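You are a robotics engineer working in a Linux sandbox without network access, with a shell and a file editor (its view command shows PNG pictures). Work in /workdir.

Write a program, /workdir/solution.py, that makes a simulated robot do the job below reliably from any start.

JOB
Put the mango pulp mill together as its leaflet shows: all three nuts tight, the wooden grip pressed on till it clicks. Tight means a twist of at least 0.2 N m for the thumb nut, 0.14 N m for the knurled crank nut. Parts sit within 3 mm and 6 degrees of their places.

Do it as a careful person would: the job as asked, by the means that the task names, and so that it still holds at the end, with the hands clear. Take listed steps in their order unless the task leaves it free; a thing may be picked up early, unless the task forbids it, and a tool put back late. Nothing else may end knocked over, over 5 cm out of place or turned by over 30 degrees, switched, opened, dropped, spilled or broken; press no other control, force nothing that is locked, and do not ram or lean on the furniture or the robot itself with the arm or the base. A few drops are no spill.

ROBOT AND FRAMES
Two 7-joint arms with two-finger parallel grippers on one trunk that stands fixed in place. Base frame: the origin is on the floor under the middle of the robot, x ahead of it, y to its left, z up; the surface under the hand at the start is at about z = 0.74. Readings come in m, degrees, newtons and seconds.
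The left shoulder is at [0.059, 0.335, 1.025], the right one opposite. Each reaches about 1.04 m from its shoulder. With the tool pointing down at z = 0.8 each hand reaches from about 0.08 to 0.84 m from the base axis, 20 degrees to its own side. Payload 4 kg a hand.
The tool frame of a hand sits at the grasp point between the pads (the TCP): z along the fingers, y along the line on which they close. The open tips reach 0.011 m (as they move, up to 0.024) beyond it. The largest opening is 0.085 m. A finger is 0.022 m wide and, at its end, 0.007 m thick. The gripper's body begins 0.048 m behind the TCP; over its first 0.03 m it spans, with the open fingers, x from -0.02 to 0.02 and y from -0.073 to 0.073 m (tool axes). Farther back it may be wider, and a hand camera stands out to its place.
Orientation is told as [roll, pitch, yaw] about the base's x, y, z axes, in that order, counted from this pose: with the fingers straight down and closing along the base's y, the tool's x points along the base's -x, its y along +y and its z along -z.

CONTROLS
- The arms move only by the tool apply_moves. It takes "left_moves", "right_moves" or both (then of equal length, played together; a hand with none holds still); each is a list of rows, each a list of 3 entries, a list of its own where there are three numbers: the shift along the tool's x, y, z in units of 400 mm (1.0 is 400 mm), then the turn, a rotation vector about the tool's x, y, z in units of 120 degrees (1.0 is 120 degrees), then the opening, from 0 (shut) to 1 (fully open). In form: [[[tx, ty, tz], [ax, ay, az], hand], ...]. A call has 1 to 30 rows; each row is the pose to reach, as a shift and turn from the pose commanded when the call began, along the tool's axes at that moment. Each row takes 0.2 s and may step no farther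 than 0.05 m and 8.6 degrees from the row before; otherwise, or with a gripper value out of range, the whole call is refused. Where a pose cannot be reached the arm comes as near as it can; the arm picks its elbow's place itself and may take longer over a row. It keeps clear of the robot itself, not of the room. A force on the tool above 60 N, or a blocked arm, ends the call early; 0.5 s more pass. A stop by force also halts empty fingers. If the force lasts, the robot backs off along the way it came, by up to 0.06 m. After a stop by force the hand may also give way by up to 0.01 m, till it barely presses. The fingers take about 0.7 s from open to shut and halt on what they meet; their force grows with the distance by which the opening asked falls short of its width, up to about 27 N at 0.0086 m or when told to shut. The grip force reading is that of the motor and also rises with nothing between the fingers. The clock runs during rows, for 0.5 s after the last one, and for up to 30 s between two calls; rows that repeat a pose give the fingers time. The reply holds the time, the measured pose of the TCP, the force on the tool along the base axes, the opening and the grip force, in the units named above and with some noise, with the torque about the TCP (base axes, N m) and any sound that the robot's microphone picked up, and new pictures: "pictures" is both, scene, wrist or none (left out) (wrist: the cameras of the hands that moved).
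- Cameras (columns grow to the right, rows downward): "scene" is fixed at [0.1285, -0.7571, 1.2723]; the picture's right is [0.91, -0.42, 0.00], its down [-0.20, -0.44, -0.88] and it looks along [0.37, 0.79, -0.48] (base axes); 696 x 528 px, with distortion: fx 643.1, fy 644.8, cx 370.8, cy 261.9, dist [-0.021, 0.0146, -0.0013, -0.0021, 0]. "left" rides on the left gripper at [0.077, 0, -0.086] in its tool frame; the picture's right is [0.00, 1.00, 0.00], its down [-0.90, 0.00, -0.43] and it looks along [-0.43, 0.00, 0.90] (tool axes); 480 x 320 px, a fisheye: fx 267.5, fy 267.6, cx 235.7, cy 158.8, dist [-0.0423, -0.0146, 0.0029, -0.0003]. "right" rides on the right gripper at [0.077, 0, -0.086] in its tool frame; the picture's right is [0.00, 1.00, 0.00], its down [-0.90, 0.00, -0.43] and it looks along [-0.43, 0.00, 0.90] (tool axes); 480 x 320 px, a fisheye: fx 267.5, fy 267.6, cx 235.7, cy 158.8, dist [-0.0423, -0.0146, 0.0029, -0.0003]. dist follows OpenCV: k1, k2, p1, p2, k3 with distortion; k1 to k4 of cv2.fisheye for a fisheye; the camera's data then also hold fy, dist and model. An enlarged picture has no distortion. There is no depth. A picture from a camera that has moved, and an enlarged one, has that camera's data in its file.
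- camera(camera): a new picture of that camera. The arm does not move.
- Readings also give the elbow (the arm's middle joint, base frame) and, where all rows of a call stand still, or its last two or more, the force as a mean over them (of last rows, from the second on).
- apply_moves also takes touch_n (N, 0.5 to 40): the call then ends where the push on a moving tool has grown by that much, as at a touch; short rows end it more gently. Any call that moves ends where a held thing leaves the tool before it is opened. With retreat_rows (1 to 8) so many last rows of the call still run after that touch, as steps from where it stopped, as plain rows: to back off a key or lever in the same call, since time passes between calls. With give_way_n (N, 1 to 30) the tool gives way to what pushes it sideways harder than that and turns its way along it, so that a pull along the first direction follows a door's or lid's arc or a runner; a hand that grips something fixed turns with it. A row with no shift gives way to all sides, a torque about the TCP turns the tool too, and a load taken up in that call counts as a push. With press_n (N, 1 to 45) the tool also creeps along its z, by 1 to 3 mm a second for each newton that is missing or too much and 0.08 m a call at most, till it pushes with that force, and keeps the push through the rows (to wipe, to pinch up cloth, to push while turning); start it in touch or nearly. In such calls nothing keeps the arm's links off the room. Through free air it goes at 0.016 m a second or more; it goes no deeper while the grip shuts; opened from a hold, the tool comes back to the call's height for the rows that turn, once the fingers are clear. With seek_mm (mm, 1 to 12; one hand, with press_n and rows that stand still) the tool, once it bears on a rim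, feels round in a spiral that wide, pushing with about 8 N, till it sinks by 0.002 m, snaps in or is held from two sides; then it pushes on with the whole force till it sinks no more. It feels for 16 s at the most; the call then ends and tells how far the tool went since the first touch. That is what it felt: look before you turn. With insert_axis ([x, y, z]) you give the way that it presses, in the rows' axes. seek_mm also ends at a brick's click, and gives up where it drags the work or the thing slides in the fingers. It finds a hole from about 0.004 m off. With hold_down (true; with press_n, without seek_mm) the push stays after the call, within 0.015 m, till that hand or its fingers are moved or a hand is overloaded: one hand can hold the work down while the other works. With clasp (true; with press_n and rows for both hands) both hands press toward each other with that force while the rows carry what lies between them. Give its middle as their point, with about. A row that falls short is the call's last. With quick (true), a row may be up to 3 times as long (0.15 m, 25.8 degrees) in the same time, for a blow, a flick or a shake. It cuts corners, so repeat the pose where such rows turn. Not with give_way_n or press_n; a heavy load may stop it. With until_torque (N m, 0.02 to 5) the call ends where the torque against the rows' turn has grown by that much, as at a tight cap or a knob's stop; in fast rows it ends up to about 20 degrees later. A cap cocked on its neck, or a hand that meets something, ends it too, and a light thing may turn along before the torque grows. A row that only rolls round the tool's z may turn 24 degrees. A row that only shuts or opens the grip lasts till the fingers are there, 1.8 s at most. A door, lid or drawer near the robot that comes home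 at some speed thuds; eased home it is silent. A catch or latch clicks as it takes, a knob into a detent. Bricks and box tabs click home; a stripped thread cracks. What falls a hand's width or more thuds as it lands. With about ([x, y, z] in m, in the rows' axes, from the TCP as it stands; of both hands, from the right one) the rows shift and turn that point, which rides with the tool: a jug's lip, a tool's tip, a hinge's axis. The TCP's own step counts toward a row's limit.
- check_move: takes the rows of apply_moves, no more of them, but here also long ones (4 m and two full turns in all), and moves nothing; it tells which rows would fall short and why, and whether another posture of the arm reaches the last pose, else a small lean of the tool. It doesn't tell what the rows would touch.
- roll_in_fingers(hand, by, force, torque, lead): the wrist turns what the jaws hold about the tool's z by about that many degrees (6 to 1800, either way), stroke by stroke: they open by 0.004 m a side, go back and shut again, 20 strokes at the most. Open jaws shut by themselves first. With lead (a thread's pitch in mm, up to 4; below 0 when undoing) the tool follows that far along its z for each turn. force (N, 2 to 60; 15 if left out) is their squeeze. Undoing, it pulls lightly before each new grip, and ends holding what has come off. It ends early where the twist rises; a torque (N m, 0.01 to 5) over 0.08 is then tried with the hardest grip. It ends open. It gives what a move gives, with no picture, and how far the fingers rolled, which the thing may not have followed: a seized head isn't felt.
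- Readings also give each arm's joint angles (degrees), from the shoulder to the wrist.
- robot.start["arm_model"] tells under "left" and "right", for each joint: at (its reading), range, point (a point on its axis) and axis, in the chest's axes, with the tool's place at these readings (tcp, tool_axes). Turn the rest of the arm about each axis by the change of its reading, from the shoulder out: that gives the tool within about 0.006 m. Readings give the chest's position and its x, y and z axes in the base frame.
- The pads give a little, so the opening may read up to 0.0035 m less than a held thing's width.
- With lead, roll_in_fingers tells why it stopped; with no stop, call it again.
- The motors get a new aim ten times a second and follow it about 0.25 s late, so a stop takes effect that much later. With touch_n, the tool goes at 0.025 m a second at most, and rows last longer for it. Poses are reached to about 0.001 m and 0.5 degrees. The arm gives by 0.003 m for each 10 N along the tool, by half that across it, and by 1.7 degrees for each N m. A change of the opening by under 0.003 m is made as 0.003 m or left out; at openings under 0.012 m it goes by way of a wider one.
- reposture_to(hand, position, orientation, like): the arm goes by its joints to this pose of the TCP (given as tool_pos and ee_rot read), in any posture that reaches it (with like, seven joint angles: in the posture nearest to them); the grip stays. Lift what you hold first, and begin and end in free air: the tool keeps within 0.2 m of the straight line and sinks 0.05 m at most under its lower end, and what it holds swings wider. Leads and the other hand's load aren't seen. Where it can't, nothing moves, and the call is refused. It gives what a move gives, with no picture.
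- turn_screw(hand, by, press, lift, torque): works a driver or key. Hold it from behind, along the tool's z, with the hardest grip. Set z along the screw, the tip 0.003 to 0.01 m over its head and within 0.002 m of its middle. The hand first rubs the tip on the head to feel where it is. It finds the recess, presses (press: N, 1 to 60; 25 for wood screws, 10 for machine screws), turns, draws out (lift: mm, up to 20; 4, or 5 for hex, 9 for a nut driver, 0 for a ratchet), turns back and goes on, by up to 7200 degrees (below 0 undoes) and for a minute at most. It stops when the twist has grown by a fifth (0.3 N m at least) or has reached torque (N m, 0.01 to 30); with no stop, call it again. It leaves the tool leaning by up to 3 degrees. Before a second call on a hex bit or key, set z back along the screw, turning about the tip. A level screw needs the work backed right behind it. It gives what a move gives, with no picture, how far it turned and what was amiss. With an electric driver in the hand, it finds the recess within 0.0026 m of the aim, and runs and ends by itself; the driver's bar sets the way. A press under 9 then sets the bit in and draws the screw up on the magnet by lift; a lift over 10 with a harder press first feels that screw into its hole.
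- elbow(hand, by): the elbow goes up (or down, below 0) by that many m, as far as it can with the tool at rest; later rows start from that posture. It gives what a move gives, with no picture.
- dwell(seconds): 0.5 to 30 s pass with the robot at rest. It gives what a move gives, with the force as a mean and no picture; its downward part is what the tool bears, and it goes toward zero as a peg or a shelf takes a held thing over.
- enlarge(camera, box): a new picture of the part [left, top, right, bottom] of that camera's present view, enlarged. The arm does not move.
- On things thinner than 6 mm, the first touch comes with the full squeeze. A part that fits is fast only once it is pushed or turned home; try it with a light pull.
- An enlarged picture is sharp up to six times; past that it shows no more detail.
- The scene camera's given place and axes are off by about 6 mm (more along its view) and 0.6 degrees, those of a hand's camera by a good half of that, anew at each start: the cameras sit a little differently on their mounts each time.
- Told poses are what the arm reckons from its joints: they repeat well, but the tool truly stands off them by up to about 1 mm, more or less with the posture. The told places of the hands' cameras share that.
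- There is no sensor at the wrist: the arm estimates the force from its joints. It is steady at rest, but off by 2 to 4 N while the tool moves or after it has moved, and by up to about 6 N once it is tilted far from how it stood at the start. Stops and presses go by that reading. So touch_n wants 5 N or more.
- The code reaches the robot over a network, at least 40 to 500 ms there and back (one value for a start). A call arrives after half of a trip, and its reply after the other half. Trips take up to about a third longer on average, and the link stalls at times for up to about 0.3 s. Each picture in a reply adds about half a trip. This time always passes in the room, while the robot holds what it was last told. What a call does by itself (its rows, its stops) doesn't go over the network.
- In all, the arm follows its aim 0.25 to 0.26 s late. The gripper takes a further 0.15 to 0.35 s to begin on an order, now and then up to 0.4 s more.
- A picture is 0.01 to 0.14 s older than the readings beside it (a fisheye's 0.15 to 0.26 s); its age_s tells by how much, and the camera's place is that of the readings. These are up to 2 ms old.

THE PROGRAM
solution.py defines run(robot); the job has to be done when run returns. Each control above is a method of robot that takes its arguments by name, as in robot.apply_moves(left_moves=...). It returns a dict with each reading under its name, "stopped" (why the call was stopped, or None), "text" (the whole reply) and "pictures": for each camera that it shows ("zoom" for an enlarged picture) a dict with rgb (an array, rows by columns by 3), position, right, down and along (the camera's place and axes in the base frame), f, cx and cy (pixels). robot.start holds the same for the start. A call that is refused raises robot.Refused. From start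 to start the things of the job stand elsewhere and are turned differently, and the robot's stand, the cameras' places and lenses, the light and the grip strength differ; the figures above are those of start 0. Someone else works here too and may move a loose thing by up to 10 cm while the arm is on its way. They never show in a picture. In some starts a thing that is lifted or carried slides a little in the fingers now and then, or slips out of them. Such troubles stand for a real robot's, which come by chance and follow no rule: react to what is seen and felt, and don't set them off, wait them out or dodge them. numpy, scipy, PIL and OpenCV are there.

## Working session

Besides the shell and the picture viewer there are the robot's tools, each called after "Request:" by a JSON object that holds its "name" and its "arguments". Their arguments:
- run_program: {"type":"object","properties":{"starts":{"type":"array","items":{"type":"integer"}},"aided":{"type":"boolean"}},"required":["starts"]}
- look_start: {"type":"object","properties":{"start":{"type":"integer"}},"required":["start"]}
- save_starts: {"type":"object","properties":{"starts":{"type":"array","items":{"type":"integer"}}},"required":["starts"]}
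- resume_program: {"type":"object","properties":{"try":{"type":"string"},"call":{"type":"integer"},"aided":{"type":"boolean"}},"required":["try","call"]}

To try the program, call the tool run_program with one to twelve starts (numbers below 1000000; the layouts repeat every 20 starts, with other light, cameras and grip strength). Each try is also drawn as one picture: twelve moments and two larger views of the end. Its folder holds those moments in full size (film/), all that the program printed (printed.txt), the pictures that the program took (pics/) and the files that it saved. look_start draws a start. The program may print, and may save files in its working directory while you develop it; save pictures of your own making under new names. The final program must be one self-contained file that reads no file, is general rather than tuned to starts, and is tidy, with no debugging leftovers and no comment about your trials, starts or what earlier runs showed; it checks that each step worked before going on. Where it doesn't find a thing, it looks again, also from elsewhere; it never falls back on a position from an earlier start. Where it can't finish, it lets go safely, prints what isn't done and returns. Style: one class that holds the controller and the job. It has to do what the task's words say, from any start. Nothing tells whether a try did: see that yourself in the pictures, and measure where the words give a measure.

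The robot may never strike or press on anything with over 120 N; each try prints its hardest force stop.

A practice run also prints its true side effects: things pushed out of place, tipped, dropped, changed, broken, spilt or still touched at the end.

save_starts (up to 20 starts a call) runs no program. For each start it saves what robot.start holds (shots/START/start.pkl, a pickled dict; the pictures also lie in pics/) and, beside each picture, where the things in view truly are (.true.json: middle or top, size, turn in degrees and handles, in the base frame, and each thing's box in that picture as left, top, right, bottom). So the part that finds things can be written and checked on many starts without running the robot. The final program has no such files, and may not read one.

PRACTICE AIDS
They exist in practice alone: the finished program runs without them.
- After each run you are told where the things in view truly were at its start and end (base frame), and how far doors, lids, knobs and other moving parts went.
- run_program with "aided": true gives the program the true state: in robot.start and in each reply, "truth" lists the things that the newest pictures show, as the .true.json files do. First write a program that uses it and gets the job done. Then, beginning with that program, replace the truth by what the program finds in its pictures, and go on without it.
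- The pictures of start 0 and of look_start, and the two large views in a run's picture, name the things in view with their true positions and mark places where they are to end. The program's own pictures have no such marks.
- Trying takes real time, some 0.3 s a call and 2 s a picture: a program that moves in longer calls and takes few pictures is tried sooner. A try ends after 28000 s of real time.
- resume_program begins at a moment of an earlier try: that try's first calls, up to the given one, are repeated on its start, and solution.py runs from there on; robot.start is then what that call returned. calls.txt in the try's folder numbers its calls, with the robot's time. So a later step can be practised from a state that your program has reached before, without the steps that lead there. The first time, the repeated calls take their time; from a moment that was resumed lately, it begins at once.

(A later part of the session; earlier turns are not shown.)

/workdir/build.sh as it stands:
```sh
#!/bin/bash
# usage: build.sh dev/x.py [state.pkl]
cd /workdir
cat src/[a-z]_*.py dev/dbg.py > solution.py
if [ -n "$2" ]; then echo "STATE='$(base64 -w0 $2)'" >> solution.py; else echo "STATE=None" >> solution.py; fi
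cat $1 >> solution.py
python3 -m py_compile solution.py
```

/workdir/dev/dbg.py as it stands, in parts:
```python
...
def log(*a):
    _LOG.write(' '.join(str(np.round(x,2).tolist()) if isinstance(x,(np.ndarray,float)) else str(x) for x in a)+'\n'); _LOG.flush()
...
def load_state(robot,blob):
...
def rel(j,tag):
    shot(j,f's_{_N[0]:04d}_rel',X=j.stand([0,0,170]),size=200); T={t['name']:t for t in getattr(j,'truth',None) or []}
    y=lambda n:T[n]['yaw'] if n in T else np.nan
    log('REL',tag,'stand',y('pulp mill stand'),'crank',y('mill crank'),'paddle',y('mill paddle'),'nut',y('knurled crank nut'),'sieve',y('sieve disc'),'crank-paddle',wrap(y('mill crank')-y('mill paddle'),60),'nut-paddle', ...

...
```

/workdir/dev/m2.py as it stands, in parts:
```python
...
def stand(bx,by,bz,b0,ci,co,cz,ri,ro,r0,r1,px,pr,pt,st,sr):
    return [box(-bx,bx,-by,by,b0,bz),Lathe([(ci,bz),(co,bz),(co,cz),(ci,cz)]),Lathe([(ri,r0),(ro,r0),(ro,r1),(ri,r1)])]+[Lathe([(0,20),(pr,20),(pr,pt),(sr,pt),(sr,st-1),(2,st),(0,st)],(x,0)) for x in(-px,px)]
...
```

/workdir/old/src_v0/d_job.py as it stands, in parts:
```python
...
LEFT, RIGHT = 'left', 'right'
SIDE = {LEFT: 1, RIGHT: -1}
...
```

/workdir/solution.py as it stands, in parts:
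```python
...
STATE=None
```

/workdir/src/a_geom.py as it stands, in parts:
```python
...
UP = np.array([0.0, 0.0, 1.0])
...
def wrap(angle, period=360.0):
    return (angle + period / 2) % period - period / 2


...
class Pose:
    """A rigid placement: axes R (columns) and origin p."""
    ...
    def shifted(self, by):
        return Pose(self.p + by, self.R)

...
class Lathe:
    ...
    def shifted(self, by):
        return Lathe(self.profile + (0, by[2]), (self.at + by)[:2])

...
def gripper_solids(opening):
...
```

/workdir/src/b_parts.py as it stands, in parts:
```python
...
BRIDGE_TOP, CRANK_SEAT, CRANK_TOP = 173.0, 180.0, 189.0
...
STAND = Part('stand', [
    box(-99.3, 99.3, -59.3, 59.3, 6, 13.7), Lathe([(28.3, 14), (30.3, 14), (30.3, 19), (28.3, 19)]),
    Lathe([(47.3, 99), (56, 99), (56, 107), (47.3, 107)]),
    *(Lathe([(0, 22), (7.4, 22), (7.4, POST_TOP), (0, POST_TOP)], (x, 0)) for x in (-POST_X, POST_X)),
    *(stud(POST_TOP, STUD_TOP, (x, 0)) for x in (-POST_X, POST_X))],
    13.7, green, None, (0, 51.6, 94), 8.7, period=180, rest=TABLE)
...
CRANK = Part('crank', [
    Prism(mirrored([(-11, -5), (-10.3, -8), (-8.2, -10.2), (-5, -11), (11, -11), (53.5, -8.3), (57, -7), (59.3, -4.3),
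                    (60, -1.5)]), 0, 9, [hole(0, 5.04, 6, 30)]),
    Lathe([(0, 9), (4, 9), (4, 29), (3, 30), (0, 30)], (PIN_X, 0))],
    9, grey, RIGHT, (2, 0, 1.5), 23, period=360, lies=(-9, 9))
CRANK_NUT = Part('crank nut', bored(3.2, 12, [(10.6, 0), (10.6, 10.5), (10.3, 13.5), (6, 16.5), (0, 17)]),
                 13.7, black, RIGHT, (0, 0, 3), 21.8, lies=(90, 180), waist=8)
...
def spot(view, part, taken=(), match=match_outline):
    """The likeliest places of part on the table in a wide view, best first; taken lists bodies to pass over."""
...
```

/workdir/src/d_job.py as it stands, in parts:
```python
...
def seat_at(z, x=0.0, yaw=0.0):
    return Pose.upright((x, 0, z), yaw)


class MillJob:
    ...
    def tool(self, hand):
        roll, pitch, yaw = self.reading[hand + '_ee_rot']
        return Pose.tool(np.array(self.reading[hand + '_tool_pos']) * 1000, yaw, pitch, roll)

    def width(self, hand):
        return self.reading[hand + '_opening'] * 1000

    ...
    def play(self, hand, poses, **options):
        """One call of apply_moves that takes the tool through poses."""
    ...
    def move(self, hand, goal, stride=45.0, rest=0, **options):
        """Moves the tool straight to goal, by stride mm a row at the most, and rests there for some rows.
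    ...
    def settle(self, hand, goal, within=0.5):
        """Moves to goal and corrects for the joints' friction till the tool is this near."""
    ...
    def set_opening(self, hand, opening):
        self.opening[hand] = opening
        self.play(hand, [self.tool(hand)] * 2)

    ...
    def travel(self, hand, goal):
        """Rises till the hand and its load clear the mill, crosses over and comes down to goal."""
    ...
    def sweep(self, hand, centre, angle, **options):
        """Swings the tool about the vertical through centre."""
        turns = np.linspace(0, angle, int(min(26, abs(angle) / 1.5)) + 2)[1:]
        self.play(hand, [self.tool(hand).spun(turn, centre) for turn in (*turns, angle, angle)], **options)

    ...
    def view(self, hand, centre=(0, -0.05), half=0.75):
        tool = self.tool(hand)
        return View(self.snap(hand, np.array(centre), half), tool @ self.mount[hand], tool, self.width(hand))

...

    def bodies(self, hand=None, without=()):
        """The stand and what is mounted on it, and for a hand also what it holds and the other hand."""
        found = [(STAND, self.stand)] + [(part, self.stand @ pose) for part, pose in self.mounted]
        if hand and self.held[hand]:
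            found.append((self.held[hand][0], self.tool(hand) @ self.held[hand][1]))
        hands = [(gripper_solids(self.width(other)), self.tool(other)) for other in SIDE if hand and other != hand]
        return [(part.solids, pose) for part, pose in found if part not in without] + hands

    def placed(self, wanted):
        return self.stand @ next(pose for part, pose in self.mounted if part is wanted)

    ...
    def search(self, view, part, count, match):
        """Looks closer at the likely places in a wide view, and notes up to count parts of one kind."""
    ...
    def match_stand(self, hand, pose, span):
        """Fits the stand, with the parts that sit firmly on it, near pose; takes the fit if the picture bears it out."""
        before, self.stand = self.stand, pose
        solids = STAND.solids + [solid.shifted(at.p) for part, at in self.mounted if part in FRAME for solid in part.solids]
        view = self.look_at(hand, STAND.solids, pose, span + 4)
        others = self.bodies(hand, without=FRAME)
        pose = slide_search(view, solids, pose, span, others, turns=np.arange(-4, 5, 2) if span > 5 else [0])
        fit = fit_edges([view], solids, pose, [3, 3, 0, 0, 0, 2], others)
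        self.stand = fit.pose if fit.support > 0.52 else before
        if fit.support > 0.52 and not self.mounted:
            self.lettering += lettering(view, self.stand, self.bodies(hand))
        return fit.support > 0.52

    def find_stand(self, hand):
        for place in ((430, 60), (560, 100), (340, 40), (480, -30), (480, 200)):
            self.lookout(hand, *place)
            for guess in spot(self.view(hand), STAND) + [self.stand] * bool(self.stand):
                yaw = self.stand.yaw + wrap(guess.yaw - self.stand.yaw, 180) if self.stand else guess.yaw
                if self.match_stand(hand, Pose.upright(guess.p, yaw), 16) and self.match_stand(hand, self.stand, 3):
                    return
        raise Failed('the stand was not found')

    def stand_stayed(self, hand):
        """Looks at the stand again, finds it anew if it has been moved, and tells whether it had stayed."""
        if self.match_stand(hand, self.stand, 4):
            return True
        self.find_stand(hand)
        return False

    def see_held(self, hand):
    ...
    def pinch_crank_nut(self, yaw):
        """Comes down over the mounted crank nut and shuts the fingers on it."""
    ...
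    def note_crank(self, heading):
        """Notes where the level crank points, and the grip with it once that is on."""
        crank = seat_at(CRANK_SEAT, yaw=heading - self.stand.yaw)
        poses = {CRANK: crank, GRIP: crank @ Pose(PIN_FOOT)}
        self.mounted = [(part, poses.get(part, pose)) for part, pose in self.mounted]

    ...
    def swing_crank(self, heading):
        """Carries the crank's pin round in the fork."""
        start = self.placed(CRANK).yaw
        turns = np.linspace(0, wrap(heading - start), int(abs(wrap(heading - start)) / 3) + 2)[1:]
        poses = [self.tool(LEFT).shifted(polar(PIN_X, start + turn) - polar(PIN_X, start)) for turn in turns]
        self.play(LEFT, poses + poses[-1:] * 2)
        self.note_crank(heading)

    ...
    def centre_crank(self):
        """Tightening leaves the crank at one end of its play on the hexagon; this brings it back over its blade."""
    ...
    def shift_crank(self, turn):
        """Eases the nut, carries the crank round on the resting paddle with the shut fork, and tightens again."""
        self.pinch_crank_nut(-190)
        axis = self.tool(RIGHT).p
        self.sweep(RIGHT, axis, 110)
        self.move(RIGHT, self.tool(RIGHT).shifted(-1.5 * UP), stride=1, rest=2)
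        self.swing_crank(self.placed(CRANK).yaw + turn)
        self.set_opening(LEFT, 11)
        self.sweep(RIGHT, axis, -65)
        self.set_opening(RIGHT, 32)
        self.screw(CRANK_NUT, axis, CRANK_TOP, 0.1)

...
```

```bash
cd /workdir; python3 - <<'E'
import re,glob,numpy as np
for f in sorted(glob.glob('runs/02[78]_*/log.txt')):
    L=open(f).read().split('\n')
    for i,l in enumerate(L):
        if l.startswith('SWING_CRANK'):
            P=lambda s:np.array([float(x) for x in re.search(r'\((\S+) (\S+) (\S+) \|',s).groups()]); F=lambda s:np.array(eval(re.search(r'F (\[.*?\])',s).group(1)))
            pin,sw,dn=L[i-3],L[i-2],L[i-1]
            lag0=[x for x in L[:i] if x.startswith('REL lag')][-1].split()[3]; nxt=[x for x in L[i:] if x.startswith('REL lag')]
            lf=[x for x in L[:i] if ' l apply' in x][-1]
            print(f[5:-8].ljust(12),lag0.rjust(5),'->',(nxt[0].split()[3] if nxt else '?').rjust(5),'pinch z %.1f'%P(pin)[2],'sweep d',(P(sw)-P(pin)).round(1),'dz %.1f'%(P(dn)-P(sw))[2],'dF',(F(dn)-F(pin)).round(1),'left',(F(L[i+1])-F(lf)).round(1),'dzL %.1f'%(P(L[i+1])-P(lf))[2],re.search(r' w (\S+)',L[i+1]).group(1))
E
```

```text
027_start11   12.7 ->  -2.3 pinch z 956.6 sweep d [ 1.7 -1.7  0.4] dz -0.1 dF [ 2.2 -4.3  1.5] left [0.6 2.1 1.1] dzL 0.2 7.4
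027_start12   11.4 ->   2.3 pinch z 957.7 sweep d [ 0.7  0.1 -0.1] dz 0.0 dF [4.  0.9 2.7] left [-0.3  2.5 -1.7] dzL 0.4 7.5
027_start13   11.4 ->   2.6 pinch z 956.5 sweep d [ 2.3 -1.3  0.6] dz -0.1 dF [ 4.3 -4.   2.8] left [ 1.4  0.4 -0.9] dzL 0.0 7.4
027_start14   12.2 ->   0.6 pinch z 956.4 sweep d [ 0.9 -1.3  0.5] dz -0.1 dF [ 1.6 -5.8  0.8] left [-1.3  1.2  0.9] dzL -0.1 7.7
027_start15   11.3 ->   3.5 pinch z 957.1 sweep d [ 1.3 -0.9  0.1] dz -0.1 dF [ 0.7 -4.   2.4] left [-2.2  0.4 -0.2] dzL -0.1 8.0
027_start17   11.4 ->  -1.0 pinch z 956.6 sweep d [ 0.8 -0.6  0. ] dz -0.1 dF [ 1.  -3.6 -1. ] left [-1.7  0.5  1. ] dzL -0.1 7.5
027_start4    12.9 ->   0.6 pinch z 957.1 sweep d [ 1.5 -0.2  0.3] dz 0.0 dF [1.8 0.  2.7] left [-1.9 -2.5 -0.2] dzL 0.2 7.6
027_start5    11.5 ->   0.8 pinch z 956.8 sweep d [ 1.2 -1.3  0.5] dz 0.0 dF [ 2.4 -0.6  2.1] left [-2.1 -0.4 -0.9] dzL 0.2 7.6
027_start6    11.6 ->   0.8 pinch z 956.8 sweep d [ 1.8 -0.7  0.2] dz -0.1 dF [ 3.3 -1.8 -0.4] left [-1.6  0.9 -0.2] dzL 0.3 7.5
027_start7    11.2 ->  -0.2 pinch z 956.5 sweep d [ 0.6 -0.9  0.2] dz 0.0 dF [ 0.5 -2.4  1.1] left [-3.5  1.4  0.9] dzL 0.0 7.5
027_start8    11.4 ->  -0.0 pinch z 957.3 sweep d [1.  0.3 0.1] dz 0.0 dF [-0.1 -1.5  3.3] left [-0.8  0.2 -0.9] dzL 0.3 7.8
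028_start41   11.5 ->   2.4 pinch z 957.7 sweep d [ 3.1 -2.   0.1] dz 0.0 dF [ 2.7 -5.3  3.2] left [-0.5  3.6 -1.5] dzL 0.2 7.5
028_start42   12.2 ->   4.3 pinch z 956.6 sweep d [ 1.7 -1.8  0.3] dz -0.1 dF [ 2.  -3.8  2. ] left [-1.9 -1.   0.2] dzL 0.1 7.7
028_start42    4.3 ->   4.9 pinch z 956.6 sweep d [ 0.7 -0.2  0.3] dz -0.1 dF [3.8 2.3 2.8] left [-2.7 -0.9  2.5] dzL 0.0 7.7
028_start42    4.9 ->   4.7 pinch z 957.4 sweep d [ 0.2 -1.1 -0.1] dz 0.0 dF [ 0.1 -0.3  0.9] left [-3.2 -1.5  1.6] dzL 0.4 7.2
028_start42    4.7 ->  -1.0 pinch z 957.2 sweep d [ 0.8 -0.4  0.3] dz -0.1 dF [ 0.9 -0.5  1.8] left [-2.1  2.8 -1. ] dzL 0.1 7.7
028_start43   11.2 ->   6.2 pinch z 957.2 sweep d [ 2.3 -1.1 -0.2] dz -0.1 dF [ 3.6 -2.5  1.2] left [-1.4  0.4 -0.7] dzL 0.0 7.5
028_start43    6.2 ->   6.0 pinch z 957.2 sweep d [ 2. -2.  0.] dz 0.0 dF [ 2.3 -4.5  2.3] left [-0.8  1.2  0.3] dzL -0.3 7.5
028_start43    6.0 ->   6.3 pinch z 956.8 sweep d [ 0.9 -2.3  0.2] dz -0.1 dF [ 0.7 -1.7  2.3] left [-3.2  1.4  0.5] dzL 0.3 7.3
028_start43    6.3 ->   6.4 pinch z 956.3 sweep d [ 1.1 -1.1 -0.1] dz 0.0 dF [ 2.9 -3.9  3.9] left [-2.6  3.7  2. ] dzL 0.3 7.5
028_start43    6.4 ->   6.3 pinch z 957.4 sweep d [ 0.7 -1.6 -0.1] dz -0.1 dF [ 3.1 -4.   1.3] left [-2.4  2.1  0.9] dzL 0.0 7.5
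028_start47   10.8 ->   2.8 pinch z 956.4 sweep d [ 2.3 -1.6  0.5] dz 0.0 dF [ 2.3 -4.   1.7] left [-2.8  0.1 -0.9] dzL 0.2 7.6
028_start49   10.8 ->   7.1 pinch z 956.9 sweep d [ 0.5 -0.9  0.2] dz -0.1 dF [ 2.5 -1.1  2.5] left [-0.9  0.6  1.8] dzL 0.3 7.6
028_start49    7.1 ->   1.9 pinch z 957.3 sweep d [ 0.3 -1.8  0.1] dz -0.1 dF [ 0.7 -3.3  2.5] left [-0.5  0.7 -0.7] dzL 0.0 7.6
028_start56   12.3 ->  -2.2 pinch z 957.1 sweep d [ 0.9 -1.2  0.2] dz 0.0 dF [ 0.4 -3.   1.2] left [ 0.8  1.7 -0.8] dzL 0.1 7.6
028_start57   11.4 ->   0.1 pinch z 956.8 sweep d [ 0.9 -2.1  0.7] dz -0.1 dF [ 1.1 -4.4  2.6] left [-2.  -2.9  1.8] dzL 0.0 7.6
028_start58   11.3 ->   0.4 pinch z 956.4 sweep d [ 2.2 -1.8  0.2] dz -0.1 dF [ 0.6 -1.5  3.8] left [-3.5 -0.2  1. ] dzL 0.2 7.7
028_start59   12.3 ->  -1.4 pinch z 956.6 sweep d [ 0.6 -1.   0.6] dz -0.1 dF [ 0.1 -0.9  2.4] left [-1.4  1.2  0.3] dzL 0.3 7.6
```

```bash
cd /workdir; for d in runs/02[78]_*; do echo -n "${d:5} "; awk '/^MOUNT_CUP/{f=1} /^MOUNT_SIEVE/{f=0} f' $d/log.txt | awk '/HELD (True|False)/{printf "%s:%s:%s ",$3,$2,$6} /END/{printf "END %s %s | ",$2,$5}'; echo; done; sed -n 37,106p runs/028_start42/log.txt | grep -v "FIT\|SPOT" | cut -c1-150 | head -40; sed -n 278,283p runs/028_start43/calls.txt | cut -c1-150; ls runs/028_start43/state*
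```

```text
027_start1 cup:True:68.7 END True 2.5] | hopper:True:86.9 END True -0.69] | 
027_start11 cup:True:68.6 END True 2.9] | hopper:True:87.0 END True -0.44] | 
027_start12 cup:True:68.6 END True 2.84] | hopper:True:86.5 END True -0.65] | 
027_start13 cup:True:68.7 END True 2.42] | hopper:True:86.7 END True -0.52] | 
027_start14 cup:True:68.4 END True 2.95] | hopper:True:86.3 END True 0.15] | 
027_start15 cup:True:69.1 END True 1.98] | hopper:True:87.7 END True -1.03] | 
027_start17 cup:True:68.6 END True 2.65] | hopper:True:91.0 END True -0.65] | 
027_start4 cup:True:69.3 END True 1.5] | hopper:True:87.7 END True -1.43] | 
027_start5 cup:True:69.1 END True 2.07] | hopper:True:87.4 END True -0.76] | 
027_start6 cup:True:69.6 END True 1.66] | hopper:True:86.8 END True -0.63] | 
027_start7 cup:True:68.2 END True 3.07] | hopper:True:91.7 END True -0.52] | 
027_start8 cup:True:68.3 END True 2.85] | hopper:True:86.9 END True -0.86] | 
028_start40 cup:True:65.0 END False 6.9] | cup:False:61.0 cup:True:68.6 END True 3.14] | hopper:True:86.2 END True 0.17] | 
028_start41 cup:True:68.0 END True 3.45] | hopper:True:86.7 END True -0.48] | 
028_start42 cup:False:60.8 cup:True:68.3 END True 3.06] | hopper:True:86.8 END True -0.32] | 
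028_start43 cup:True:68.6 END True 2.47] | hopper:True:87.1 END True -0.91] | 
028_start47 cup:True:68.9 END True 1.54] | hopper:True:87.5 END True -1.37] | 
028_start48 cup:True:69.5 END True 1.68] | hopper:True:90.4 END True -0.57] | 
028_start49 cup:True:69.5 END True 1.77] | hopper:True:88.1 END True -0.93] | 
028_start50 cup:True:68.8 END True 2.46] | hopper:True:87.5 END True -0.85] | 
028_start56 cup:True:68.4 END True 3.21] | hopper:True:90.8 END True -0.18] | 
028_start57 cup:True:68.2 END True 3.72] | hopper:False:96.7 hopper:False:93.0 hopper:True:91.1 END True -0.18] | 
028_start58 cup:True:69.4 END True 1.25] | hopper:True:87.4 END True -1.28] | 
028_start59 cup:True:68.0 END True 3.4] | hopper:True:87.1 END True -0.47] | 
MOUNT_CUP
TAKE cup
SURVEY cup
  #32 t58 l apply  (472.1 184.3 1070.9 | -0.3 2.9 14.7) F [-0.7, 1.5, 0.5] Mz 0.09 w 85.1 j67 85 136 el 218 349 1414
  #33 t60 l apply  (514.4 290.8 1070.2 | 0.5 -0.1 15.3) F [-0.6, 0.0, 1.3] Mz 0.03 w 85.1 j67 84 149 el 216 380 1412
CHOOSE_GRASP cup
  GRASP (434.6 253.9 744.0 | 0.0 0.0 0.0) tilt 0 (35, 0) room 12.0
  #41 t69 l apply  (434.0 254.3 967.2 | -0.1 0.1 34.6) F [0.3, 2.1, 1.4] Mz 0.06 w 78.4 j67 61 124 el 180 362 1427
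  #42 t72 l apply  (435.4 253.5 842.1 | -0.1 0.1 35.1) F [-2.2, 0.9, 0.0] Mz 0.0 w 78.4 j67 40 115 el 263 361 1392
  #44 t74 l apply  (435.2 253.7 826.8 | -0.1 0.1 35.1) F [0.2, 1.6, 0.7] Mz 0.09 w 78.4 j67 37 114 el 275 359 1386
  #45 t76 l apply {'touch_n': 9} (435.3 254.0 811.9 | 0.1 -0.4 35.1) F [-0.1, -0.1, 0.1] Mz 0.03 w 78.4 j67 34 112 el 285 354 1379
  #46 t78 l apply  (435.4 253.9 812.2 | 0.1 -0.4 35.1) F [0.2, 0.0, -0.2] Mz 0.02 w 57.6 j67 34 112 el 285 354 1379
  #47 t80 l apply  (436.0 254.3 1010.4 | 0.1 -0.4 35.0) F [0.4, 2.2, 0.0] Mz 0.08 w 57.6 j67 69 125 el 161 358 1432
  #48 t83 l apply  (544.2 13.6 1009.5 | 0.1 -0.4 43.6) F [-0.4, 0.7, 0.5] Mz 0.11 w 57.3 j67 86 93 el 320 233 1341
  #49 t85 l apply  (544.5 13.2 932.3 | 0.1 -0.4 43.7) F [-1.5, 0.9, -0.2] Mz 0.16 w 57.3 j67 74 91 el 335 231 1327
SEE_HELD left
  HELD False cup (-0.2 0.1 60.8 | 0.6 1.0 35.1) world (544.8 13.7 871.5 | -0.3 0.8 8.6)
SET_DOWN left
  #52 t88 l apply  (543.9 13.5 1003.7 | 0.1 -0.4 43.6) F [-1.0, 0.6, -0.7] Mz 0.09 w 57.3 j67 85 93 el 321 233 1340
  #53 t90 l apply  (489.2 133.7 1003.6 | 0.1 -0.3 39.6) F [-0.6, 0.6, 0.5] Mz -0.09 w 57.3 j67 74 104 el 250 318 1400
  #54 t92 l apply  (435.9 253.9 1002.6 | 0.2 -0.4 35.1) F [0.2, 1.3, 0.5] Mz 0.14 w 57.3 j67 68 124 el 165 361 1431
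  #55 t94 l apply  (435.3 253.7 830.1 | 0.1 -0.3 35.1) F [-0.6, 1.5, -0.3] Mz 0.07 w 57.3 j67 37 114 el 271 357 1388
  #56 t98 l apply {'touch_n': 7} (435.3 254.4 804.2 | 0.1 -0.3 35.1) F [-0.3, 0.5, 1.6] Mz 0.08 w 57.3 j67 33 112 el 291 352 1376 stopped in row 15 (l
  #57 t99 l apply  (435.3 254.4 804.2 | 0.1 -0.4 35.1) F [0.0, 0.2, 1.4] Mz 0.08 w 70.1 j67 33 112 el 291 352 1376
  #58 t101 l apply  (435.9 253.8 829.9 | 0.1 -0.4 35.1) F [-0.4, 1.6, 1.3] Mz -0.07 w 70.1 j67 37 113 el 272 357 1387
TAKE cup
CHOOSE_GRASP cup
  GRASP (435.4 253.9 744.0 | 0.0 0.0 0.0) tilt 0 (35, 0) room 12.0
  #59 t103 l apply  (434.7 253.8 966.4 | 0.0 -0.4 35.1) F [1.1, 1.6, -0.3] Mz 0.02 w 78.1 j67 61 122 el 181 363 1427
  #60 t104 l apply  (436.8 254.2 967.5 | -0.1 0.1 35.0) F [1.9, -0.4, 2.1] Mz -0.02 w 78.1 j67 62 123 el 183 365 1426
  #61 t106 l apply  (435.1 253.9 841.7 | 0.3 -0.1 35.1) F [-1.1, 0.9, 0.2] Mz 0.11 w 78.1 j67 40 114 el 264 362 1391
  #63 t109 l apply  (435.6 254.0 826.9 | -0.1 -0.2 35.1) F [-0.3, 0.9, 2.7] Mz 0.01 w 78.1 j67 37 113 el 275 361 1385
  #64 t110 l apply {'touch_n': 9} (435.8 254.9 811.7 | -0.2 0.2 34.7) F [0.0, 1.5, 0.9] Mz 0.06 w 78.1 j67 35 112 el 287 361 1378
  #65 t112 l apply  (435.8 254.9 812.1 | -0.2 0.1 34.7) F [0.1, 1.6, 1.3] Mz 0.06 w 57.6 j67 35 112 el 287 361 1378
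  #66 t115 l apply  (436.4 255.0 1010.4 | -0.2 0.1 34.7) F [-2.3, 0.8, -1.3] Mz 0.05 w 57.6 j67 69 125 el 162 363 1432
  #67 t117 l apply  (544.9 12.5 1008.7 | -0.1 0.2 43.7) F [-1.2, 0.3, -0.8] Mz 0.05 w 57.6 j67 86 93 el 323 235 1339
  #68 t119 l apply  (545.2 13.4 932.3 | -0.2 0.2 43.7) F [-0.1, -0.3, 0.3] Mz 0.0 w 57.6 j67 74 91 el 338 236 1326
SEE_HELD left
  HELD True cup (-0.2 0.2 68.3 | -0.3 -0.0 34.7) world (545.2 13.4 864.0 | 0.0 0.0 9.0)
  #71 t123 l apply  (545.0 14.0 845.1 | -0.1 0.2 43.7) F [-0.4, 2.8, 1.4] Mz 0.09 w 57.6 j67 62 89 el 362 226 1299
278 1250.5 s apply_moves
279 1262.8 s roll_in_fingers
280 1264.9 s apply_moves
281 1265.3 s enlarge
282 1266.9 s apply_moves
283 1268.6 s apply_moves
runs/028_start43/state_0010_0.pkl
runs/028_start43/state_0011_0.pkl
runs/028_start43/state_0036_1.pkl
runs/028_start43/state_0059_2.pkl
runs/028_start43/state_0080_3.pkl
runs/028_start43/state_0107_4.pkl
runs/028_start43/state_0140_5.pkl
runs/028_start43/state_0159_6.pkl
runs/028_start43/state_0187_7.pkl
runs/028_start43/state_0215_8.pkl
runs/028_start43/state_0236_9.pkl
runs/028_start43/state_0445_10.pkl
runs/028_start43/state_0475_11.pkl
runs/028_start43/state_0486_11.pkl
```

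```bash
cd /workdir; python3 - <<'E'
def sub(s,a,b):
    assert s.count(a)==1,(s.count(a),a)
    return s.replace(a,b)
s=open('src/d_job.py').read()
s=sub(s,s[s.index("    def bodies("):s.index("    def placed(")],'''    def in_hand(self, hand):
        """What the hand holds, as a list of bodies."""
        return [(part.solids, self.tool(hand) @ pose) for part, pose in filter(None, [self.held[hand]])]

    def bodies(self, hand=None, without=()):
        """The stand and what is mounted on it, and for a hand also what it holds and the other hand."""
        mill = [(part.solids, self.stand @ pose) for part, pose in [(STAND, Pose()), *self.mounted] if part not in without]
        if hand is None:
            return mill
        other = LEFT if hand == RIGHT else RIGHT
        return mill + self.in_hand(hand) + [(gripper_solids(self.width(other)), self.tool(other))]

''')
s=sub(s,"spot(self.view(hand), STAND) +","spot(self.view(hand), STAND, self.in_hand(hand)) +")
s=s.replace("fit.support > 0.52","fit.support > 0.5")
s=sub(s,'''        self.find_stand(hand)
        return False
''','''        here, before = self.tool(hand), self.stand
        self.find_stand(hand)
        if np.linalg.norm(self.stand.p - before.p) > 5 or abs(wrap(self.stand.yaw - before.yaw)) > 2:
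            return False
        self.stand = before
        self.travel(hand, here)
        return True
''')
open('src/d_job.py','w').write(s)
E
cat > dev/w1.py <<'E'
def run(robot):
    j=load_state(robot,STATE); _N[0]=281
    j.mounted.append((CRANK_NUT,seat_at(CRANK_TOP))); j.held={h:None for h in SIDE}
    j.note_crank(83.7); j.opening[LEFT]=11
    j.set_opening(RIGHT,34); j.set_opening(LEFT,0); rel(j,'start')
    j.pinch_crank_nut(-190); axis=j.tool(RIGHT).p; j.sweep(RIGHT,axis,110); rel(j,'eased')
    def pair(tag):
        for t in (-11,11):
            j.swing_crank(j.placed(CRANK).yaw+t); log('REL ^^^',tag,t)
    j.move(RIGHT,j.tool(RIGHT).shifted(-1.5*UP),stride=1,rest=2); pair('old')
    j.play(RIGHT,[j.tool(RIGHT)]*3,press_n=10,hold_down=True); pair('press10 unsettled')
    j.settle(RIGHT,Pose(axis,j.tool(RIGHT).R),0.5); pair('settled')
    j.play(RIGHT,[j.tool(RIGHT)]*3,press_n=10,hold_down=True); pair('press10')
    j.play(RIGHT,[j.tool(RIGHT)]*3,press_n=20,hold_down=True); pair('press20')
    j.move(RIGHT,Pose(axis,j.tool(RIGHT).R),stride=2,rest=2)
    j.set_opening(RIGHT,34); pair('open')
    j.set_opening(LEFT,11); pair('open, fork open')
E
./build.sh dev/empty.py; python3 dev/mock.py 7; ./build.sh dev/w1.py runs/028_start43/state_0236_9.pkl
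```

```text
The mill is put together.
```

Request:
{"name": "resume_program", "arguments": {"try": "028_start43", "call": 281, "aided": true}}

```text
start 43: the program ran to its end; ended at 1344 s after 50 calls; force stops 0; side effects: none; picture: runs/029_start43/film.png
truly, at the start (base frame, m): pulp mill stand middle [0.598, -0.035, 0.832], turned 110.0 degrees; pulp cup middle [0.44, 0.194, 0.773], turned -97.0 degrees; mill hopper middle [0.608, 0.3, 0.779], turned -97.0 degrees; sieve disc middle [0.464, 0.317, 0.752], turned -97.0 degrees; mill paddle middle [0.568, 0.172, 0.787], turned -97.0 degrees; shaft sleeve middle [0.553, -0.222, 0.755], turned -84.0 degrees; mill bridge middle [0.637, -0.299, 0.772], turned -84.0 degrees; mill crank middle [0.564, -0.321, 0.759], turned -84.0 degrees; thumb nut middle [0.434, -0.24, 0.753], turned -84.0 degrees; thumb nut middle [0.442, -0.309, 0.753], turned -84.0 degrees; knurled crank nut middle [0.45, -0.389, 0.752], turned -84.0 degrees; crank grip middle [0.512, -0.397, 0.761], turned -84.0 degrees; mill crank tray middle [0.537, -0.309, 0.754], turned -84.0 degrees; mill bowl tray middle [0.532, 0.254, 0.747], turned -97.0 degrees
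truly, at the end (base frame, m): pulp mill stand middle [0.598, -0.034, 0.832], turned 111.0 degrees; pulp cup middle [0.598, -0.035, 0.783], turned -65.0 degrees; mill hopper middle [0.598, -0.034, 0.854], turned -65.0 degrees; sieve disc middle [0.599, -0.034, 0.858], turned -65.0 degrees; mill paddle middle [0.605, -0.04, 0.896], turned -47.0 degrees; shaft sleeve middle [0.598, -0.033, 0.892], turned -111.0 degrees; mill bridge middle [0.599, -0.034, 0.909], turned -69.0 degrees; mill crank middle [0.601, -0.009, 0.935], turned 83.0 degrees; thumb nut middle [0.57, 0.041, 0.922], turned -114.0 degrees; thumb nut middle [0.626, -0.109, 0.922], turned -116.0 degrees; knurled crank nut middle [0.598, -0.033, 0.937], turned -99.0 degrees; crank grip middle [0.512, -0.397, 0.761], turned -84.0 degrees; pulp mill leaflet middle [0.847, -0.066, 0.873], turned -79.0 degrees; mill bowl tray middle [0.532, 0.254, 0.747], turned -97.0 degrees; mill crank tray middle [0.537, -0.309, 0.754], turned -84.0 degrees
```

```bash
cd /workdir; cut -c1-210 runs/029_start43/log.txt | sed 's/ el [-0-9]* [-0-9]* [-0-9]*//; s/stand [-0-9.]* crank/crank/' | grep -v "^SWING"
```

```text
  #282 t1267 r apply  (597.6 -33.1 1006.1 | 0.1 -0.3 97.7) F [-2.1, 0.5, -1.3] Mz -0.18 w 32.5 j67 90 -105
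  #283 t1268 l apply  (605.0 32.9 948.8 | 0.2 -74.5 -95.7) F [0.6, -2.0, 1.0] Mz 0.12 w 8.0 j67 70 -50
REL start crank 84.0 paddle -47.0 nut 177.0 sieve -66.0 crank-paddle 11.0 nut-paddle -136.0
PINCH_CRANK_NUT
  #285 t1273 r apply  (598.6 -34.7 1002.7 | 0.2 0.0 169.8) F [1.1, 0.9, 0.7] Mz -0.18 w 32.5 j67 89 -38
  FIT103 crank nut (597.9 -34.1 929.0 | 0.0 0.0 110.3) d [-0.26, -0.32, 0.0] sup 0.79 n 81
  #287 t1276 r apply  (598.2 -34.5 974.1 | -0.3 -0.1 170.3) F [-0.8, 1.4, 1.0] Mz -0.02 w 32.5 j67 84 -37
  #288 t1278 r apply {'touch_n': 9} (597.6 -34.3 956.4 | 0.2 -0.1 169.8) F [0.6, 0.4, 2.0] Mz -0.13 w 32.5 j67 81 -38
  #289 t1279 r apply  (597.6 -34.0 956.8 | 0.1 -0.1 169.8) F [0.9, 2.0, 2.3] Mz -0.22 w 21.5 j67 81 -38
  #290 t1286 r apply  (599.2 -35.8 956.7 | 0.6 -0.4 -80.5) F [4.3, -1.2, -1.6] Mz -0.27 w 21.5 j67 81 62
REL eased crank 86.0 paddle -45.0 nut -105.0 sieve -65.0 crank-paddle 11.0 nut-paddle -60.0
  #292 t1288 r apply  (599.2 -35.8 956.6 | 0.7 -0.4 -80.5) F [3.9, -1.6, -0.7] Mz -0.25 w 21.5 j67 81 62
  #293 t1290 l apply  (613.8 31.1 948.9 | 0.3 -74.6 -95.9) F [-2.6, -2.5, -0.1] Mz 0.37 w 7.5 j67 71 -51
REL swung crank 74.0 paddle -53.0 nut -105.0 sieve -65.0 crank-paddle 7.0 nut-paddle -52.0
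REL ^^^ old -11
  #295 t1293 l apply  (606.8 32.9 948.4 | 1.3 -74.5 -96.4) F [4.4, -3.6, -1.2] Mz 0.03 w 8.0 j67 70 -50
REL swung crank 81.0 paddle -50.0 nut -104.0 sieve -65.0 crank-paddle 11.0 nut-paddle -54.0
REL ^^^ old 11
  #297 t1295 r apply {'press_n': 10, 'hold_down': True} (598.1 -35.7 956.5 | 0.7 -0.3 -80.0) F [-0.3, -3.9, 8.8] Mz -0.11 w 21.5 j67 81 63
  #298 t1297 l apply  (612.5 31.7 948.7 | -0.6 -74.5 -95.2) F [-3.0, -0.1, 0.2] Mz 0.03 w 7.5 j67 71 -52
REL swung crank 76.0 paddle -51.0 nut -104.0 sieve -65.0 crank-paddle 7.0 nut-paddle -53.0
REL ^^^ press10 unsettled -11
  #300 t1300 l apply  (607.0 33.1 948.6 | 1.1 -74.5 -96.1) F [5.4, -2.5, 0.6] Mz 0.03 w 8.0 j67 70 -50
REL swung crank 82.0 paddle -49.0 nut -104.0 sieve -65.0 crank-paddle 11.0 nut-paddle -55.0
REL ^^^ press10 unsettled 11
  #302 t1302 r apply  (599.0 -35.7 956.3 | 0.9 -0.4 -80.2) F [2.0, -5.0, 9.0] Mz -0.19 w 21.5 j67 81 63
  #303 t1304 r apply  (598.8 -35.6 956.3 | 0.9 -0.6 -80.3) F [3.3, -6.7, 7.6] Mz -0.19 w 21.5 j67 81 62
  #304 t1305 r apply  (598.2 -35.5 956.2 | 0.8 -0.4 -80.1) F [3.9, -7.8, 7.5] Mz -0.2 w 21.5 j67 81 63
  #305 t1307 r apply  (597.9 -35.4 956.2 | 0.8 -0.5 -80.2) F [4.9, -9.9, 6.4] Mz -0.18 w 21.5 j67 81 63
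  #306 t1308 r apply  (597.7 -35.4 956.2 | 0.6 -0.6 -79.6) F [5.3, -10.8, 7.2] Mz -0.15 w 21.5 j67 81 63
  #307 t1310 l apply  (613.8 30.8 948.9 | 0.5 -74.6 -96.2) F [-2.3, 0.1, 0.0] Mz 0.04 w 7.5 j67 71 -51
REL swung crank 73.0 paddle -51.0 nut -103.0 sieve -65.0 crank-paddle 4.0 nut-paddle -52.0
REL ^^^ settled -11
  #309 t1313 l apply  (607.0 32.6 948.5 | 1.6 -74.5 -96.6) F [3.2, -2.2, 1.4] Mz 0.25 w 8.0 j67 70 -50
REL swung crank 81.0 paddle -50.0 nut -103.0 sieve -65.0 crank-paddle 11.0 nut-paddle -53.0
REL ^^^ settled 11
  #311 t1315 r apply {'press_n': 10, 'hold_down': True} (597.5 -35.0 956.1 | 0.8 -0.6 -79.6) F [3.6, -11.4, 10.5] Mz -0.01 w 21.5 j67 81 63
  #312 t1317 l apply  (613.7 31.1 948.6 | 0.6 -74.5 -96.2) F [-1.7, -0.8, -0.5] Mz 0.05 w 7.5 j67 71 -51
REL swung crank 73.0 paddle -51.0 nut -103.0 sieve -65.0 crank-paddle 4.0 nut-paddle -52.0
REL ^^^ press10 -11
  #314 t1320 l apply  (607.1 32.9 948.8 | 1.5 -74.5 -96.5) F [4.6, -1.2, -0.8] Mz 0.18 w 8.0 j67 70 -50
REL swung crank 81.0 paddle -51.0 nut -102.0 sieve -65.0 crank-paddle 12.0 nut-paddle -51.0
REL ^^^ press10 11
  #316 t1322 r apply {'press_n': 20, 'hold_down': True} (597.5 -33.5 953.6 | 0.9 -0.4 -79.6) F [2.3, -10.4, 17.7] Mz -0.16 w 21.5 j67 80 63
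  #317 t1324 l apply  (613.5 30.8 948.7 | 0.4 -74.5 -96.0) F [-3.7, -0.8, 0.3] Mz 0.29 w 7.5 j67 71 -51
REL swung crank 74.0 paddle -51.0 nut -102.0 sieve -65.0 crank-paddle 5.0 nut-paddle -51.0
REL ^^^ press20 -11
  #319 t1327 l apply  (607.0 32.9 948.7 | 1.3 -74.5 -96.3) F [4.6, -3.0, -1.0] Mz 0.35 w 8.0 j67 70 -50
REL swung crank 81.0 paddle -50.0 nut -102.0 sieve -65.0 crank-paddle 11.0 nut-paddle -52.0
REL ^^^ press20 11
  #321 t1329 r apply  (597.2 -32.9 952.6 | 1.0 -0.4 -79.4) F [3.3, -8.3, 14.1] Mz -0.1 w 21.5 j67 80 63
  #322 t1332 r apply  (597.0 -33.1 952.7 | 0.9 -0.4 -79.2) F [1.0, 0.1, 2.3] Mz 0.02 w 34.0 j67 80 63
  #323 t1334 l apply  (613.5 30.9 948.9 | -0.3 -74.7 -95.4) F [-1.1, -1.5, 2.2] Mz 0.02 w 7.5 j67 71 -52
REL swung crank 76.0 paddle -55.0 nut -107.0 sieve -65.0 crank-paddle 11.0 nut-paddle -52.0
REL ^^^ open -11
  #325 t1336 l apply  (605.4 32.9 948.7 | 0.9 -74.5 -96.2) F [3.0, -1.0, -1.2] Mz 0.21 w 8.0 j67 70 -50
REL swung crank 83.0 paddle -48.0 nut -101.0 sieve -65.0 crank-paddle 11.0 nut-paddle -53.0
REL ^^^ open 11
  #327 t1339 l apply  (604.5 32.5 948.6 | -1.2 -74.5 -94.2) F [0.9, -0.5, -1.0] Mz 0.07 w 10.7 j67 70 -50
  #328 t1341 l apply  (614.1 30.6 948.4 | -1.2 -74.5 -94.2) F [-0.5, -0.5, -1.9] Mz 0.18 w 10.7 j67 70 -52
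REL swung crank 77.0 paddle -49.0 nut -101.0 sieve -65.0 crank-paddle 6.0 nut-paddle -52.0
REL ^^^ open, fork open -11
  #330 t1343 l apply  (604.4 33.0 948.1 | -1.1 -74.5 -94.3) F [0.9, -0.3, -2.2] Mz 0.16 w 10.7 j67 70 -50
REL swung crank 83.0 paddle -47.0 nut -99.0 sieve -65.0 crank-paddle 10.0 nut-paddle -52.0
REL ^^^ open, fork open 11
```

```bash
cd /workdir; python3 - <<'E'
def sub(s,a,b):
    assert s.count(a)==1,(s.count(a),a)
    return s.replace(a,b)
s=open('src/d_job.py').read()
s=sub(s,'''        self.move(RIGHT, self.tool(RIGHT).shifted(-1.5 * UP), stride=1, rest=2)
''','''        self.play(RIGHT, [self.tool(RIGHT)] * 3, press_n=10, hold_down=True)
''')
s=sub(s,'"""Eases the nut, carries the crank round on the resting paddle with the shut fork, and tightens again."""','"""Eases the nut, holds the paddle down by it, carries the crank round with the shut fork, and tightens again."""')
open('src/d_job.py','w').write(s)
E
cat > dev/w2.py <<'E'
def run(robot):
    j=load_state(robot,STATE); _N[0]=281
    j.mounted.append((CRANK_NUT,seat_at(CRANK_TOP))); j.held={h:None for h in SIDE}
    j.note_crank(83.7); j.opening[LEFT]=11
    j.centre_crank()
    j.set_opening(LEFT,0); j.shift_crank(12); log('REL ---- again')
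    j.centre_crank()
    j.set_opening(LEFT,0); j.shift_crank(6); log('REL ---- again')
    j.centre_crank()
E
./build.sh dev/w2.py runs/028_start43/state_0236_9.pkl
```

```text
(no output)
```

Request:
{"name": "resume_program", "arguments": {"try": "028_start43", "call": 281, "aided": true}}

```text
start 43: the program ran to its end; ended at 1704 s after 126 calls; force stops 0; side effects: pm crank is still touched; picture: runs/030_start43/film.png
truly, at the start (base frame, m): pulp mill stand middle [0.598, -0.035, 0.832], turned 110.0 degrees; pulp cup middle [0.44, 0.194, 0.773], turned -97.0 degrees; mill hopper middle [0.608, 0.3, 0.779], turned -97.0 degrees; sieve disc middle [0.464, 0.317, 0.752], turned -97.0 degrees; mill paddle middle [0.568, 0.172, 0.787], turned -97.0 degrees; shaft sleeve middle [0.553, -0.222, 0.755], turned -84.0 degrees; mill bridge middle [0.637, -0.299, 0.772], turned -84.0 degrees; mill crank middle [0.564, -0.321, 0.759], turned -84.0 degrees; thumb nut middle [0.434, -0.24, 0.753], turned -84.0 degrees; thumb nut middle [0.442, -0.309, 0.753], turned -84.0 degrees; knurled crank nut middle [0.45, -0.389, 0.752], turned -84.0 degrees; crank grip middle [0.512, -0.397, 0.761], turned -84.0 degrees; mill crank tray middle [0.537, -0.309, 0.754], turned -84.0 degrees; mill bowl tray middle [0.532, 0.254, 0.747], turned -97.0 degrees
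truly, at the end (base frame, m): pulp mill stand middle [0.598, -0.034, 0.832], turned 111.0 degrees; pulp cup middle [0.598, -0.036, 0.783], turned -65.0 degrees; mill hopper middle [0.598, -0.034, 0.854], turned -65.0 degrees; sieve disc middle [0.599, -0.034, 0.858], turned -64.0 degrees; mill paddle middle [0.606, -0.038, 0.896], turned -29.0 degrees; shaft sleeve middle [0.598, -0.034, 0.892], turned -93.0 degrees; mill bridge middle [0.599, -0.034, 0.909], turned -69.0 degrees; mill crank middle [0.599, -0.009, 0.935], turned 88.0 degrees; thumb nut middle [0.57, 0.041, 0.922], turned -114.0 degrees; thumb nut middle [0.626, -0.109, 0.922], turned -116.0 degrees; knurled crank nut middle [0.598, -0.034, 0.937], turned -179.0 degrees; crank grip middle [0.512, -0.397, 0.761], turned -84.0 degrees; pulp mill leaflet middle [0.847, -0.066, 0.873], turned -79.0 degrees; mill bowl tray middle [0.532, 0.254, 0.747], turned -97.0 degrees; mill crank tray middle [0.537, -0.309, 0.754], turned -84.0 degrees
```

```bash
cd /workdir; d=$(ls -d runs/*_start43 | tail -1); grep "^REL\|!!!" $d/log.txt | sed 's/stand [-0-9.]* crank/crank/'; grep -A12 -m1 "press_n" $d/log.txt | cut -c1-200 | sed 's/ el [-0-9]* [-0-9]* [-0-9]*//'
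```

```text
REL lag seen 11.0 heading 83.6 crank 84.0 paddle -47.0 nut 177.0 sieve -66.0 crank-paddle 11.0 nut-paddle -136.0
REL swung crank 75.0 paddle -43.0 nut -74.0 sieve -65.0 crank-paddle -2.0 nut-paddle -31.0
REL shifted crank 73.0 paddle -45.0 nut 180.0 sieve -65.0 crank-paddle -2.0 nut-paddle -135.0
REL lag seen -2.3 heading 73.3 crank 73.0 paddle -45.0 nut -179.0 sieve -65.0 crank-paddle -2.0 nut-paddle -134.0
REL centred crank 73.0 paddle -45.0 nut -179.0 sieve -65.0 crank-paddle -2.0 nut-paddle -134.0
REL swung crank 85.0 paddle -37.0 nut -70.0 sieve -64.0 crank-paddle 2.0 nut-paddle -33.0
REL shifted crank 83.0 paddle -39.0 nut 179.0 sieve -65.0 crank-paddle 2.0 nut-paddle -142.0
REL ---- again
REL lag seen 2.0 heading 84.3 crank 84.0 paddle -38.0 nut -179.0 sieve -65.0 crank-paddle 2.0 nut-paddle -141.0
REL centred crank 84.0 paddle -38.0 nut -179.0 sieve -65.0 crank-paddle 2.0 nut-paddle -141.0
REL swung crank 90.0 paddle -33.0 nut -105.0 sieve -64.0 crank-paddle 3.0 nut-paddle -72.0
REL shifted crank 90.0 paddle -35.0 nut -176.0 sieve -64.0 crank-paddle 5.0 nut-paddle -141.0
REL ---- again
REL lag seen 3.5 heading 90.7 crank 91.0 paddle -33.0 nut -174.0 sieve -64.0 crank-paddle 4.0 nut-paddle -141.0
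REL swung crank 90.0 paddle -27.0 nut -66.0 sieve -63.0 crank-paddle -3.0 nut-paddle -39.0
REL shifted crank 87.0 paddle -30.0 nut 180.0 sieve -64.0 crank-paddle -3.0 nut-paddle -150.0
REL lag seen -3.1 heading 87.6 crank 88.0 paddle -29.0 nut -179.0 sieve -64.0 crank-paddle -3.0 nut-paddle -150.0
REL centred crank 88.0 paddle -29.0 nut -179.0 sieve -64.0 crank-paddle -3.0 nut-paddle -150.0
  #297 t1306 r apply {'press_n': 10, 'hold_down': True} (598.7 -34.2 956.8 | 0.7 -0.2 -80.1) F [-2.1, -0.3, 10.6] Mz -0.26 w 22.0 j67 81 63
SWING_CRANK
  #298 t1309 l apply  (613.6 30.9 949.0 | 0.1 -74.5 -95.7) F [-0.3, -0.4, 1.0] Mz 0.15 w 7.5 j67 71 -52
REL swung stand 111.0 crank 75.0 paddle -43.0 nut -74.0 sieve -65.0 crank-paddle -2.0 nut-paddle -31.0
  #300 t1311 l apply  (614.0 30.9 949.3 | 0.2 -74.5 -95.8) F [1.1, -0.8, 0.1] Mz 0.05 w 10.5 j67 71 -52
  #301 t1318 r apply  (598.1 -33.7 954.3 | 0.5 -0.4 -144.7) F [-1.9, -0.6, 9.2] Mz 0.0 w 21.5 j67 81 4
  #302 t1320 r apply  (597.8 -33.8 954.3 | 0.5 -0.4 -144.5) F [-0.9, 0.0, 0.5] Mz -0.22 w 32.0 j67 81 4
SCREW crank nut
  #303 t1321 r apply  (598.1 -35.2 951.8 | -0.2 -0.4 -145.0) F [-1.6, 1.6, 3.6] Mz 0.0 w 32.5 j67 81 4
  #304 t1324 r apply  (598.6 -34.4 956.2 | 0.1 -0.1 -144.5) F [-0.3, 0.2, 0.0] Mz -0.19 w 32.0 j67 81 4
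  #305 t1341 r roll_ {'lead': 1.0, 'torque': 0.25, 'by': 776.0} (599.0 -32.8 956.6 | 0.6 0.0 -154.6) F [0.1, -0.1, -0.3] Mz -0.17 w 32.0 j67 81 -5 fingers rolled: 54.0 strokes: 2 stop
  #306 t1342 r apply  (598.1 -33.8 956.6 | 0.1 0.2 -154.6) F [-0.8, 0.5, 1.3] Mz -0.14 w 32.0 j67 80 -5
  #307 t1354 r roll_ {'lead': 1.0, 'torque': 0.25, 'by': 722.0} (598.0 -34.0 956.1 | 0.2 -0.3 -168.4) F [0.7, 2.8, -0.2] Mz -0.17 w 32.5 j67 82 -18 fingers rolled: 2.0 strokes: 2 stop
```

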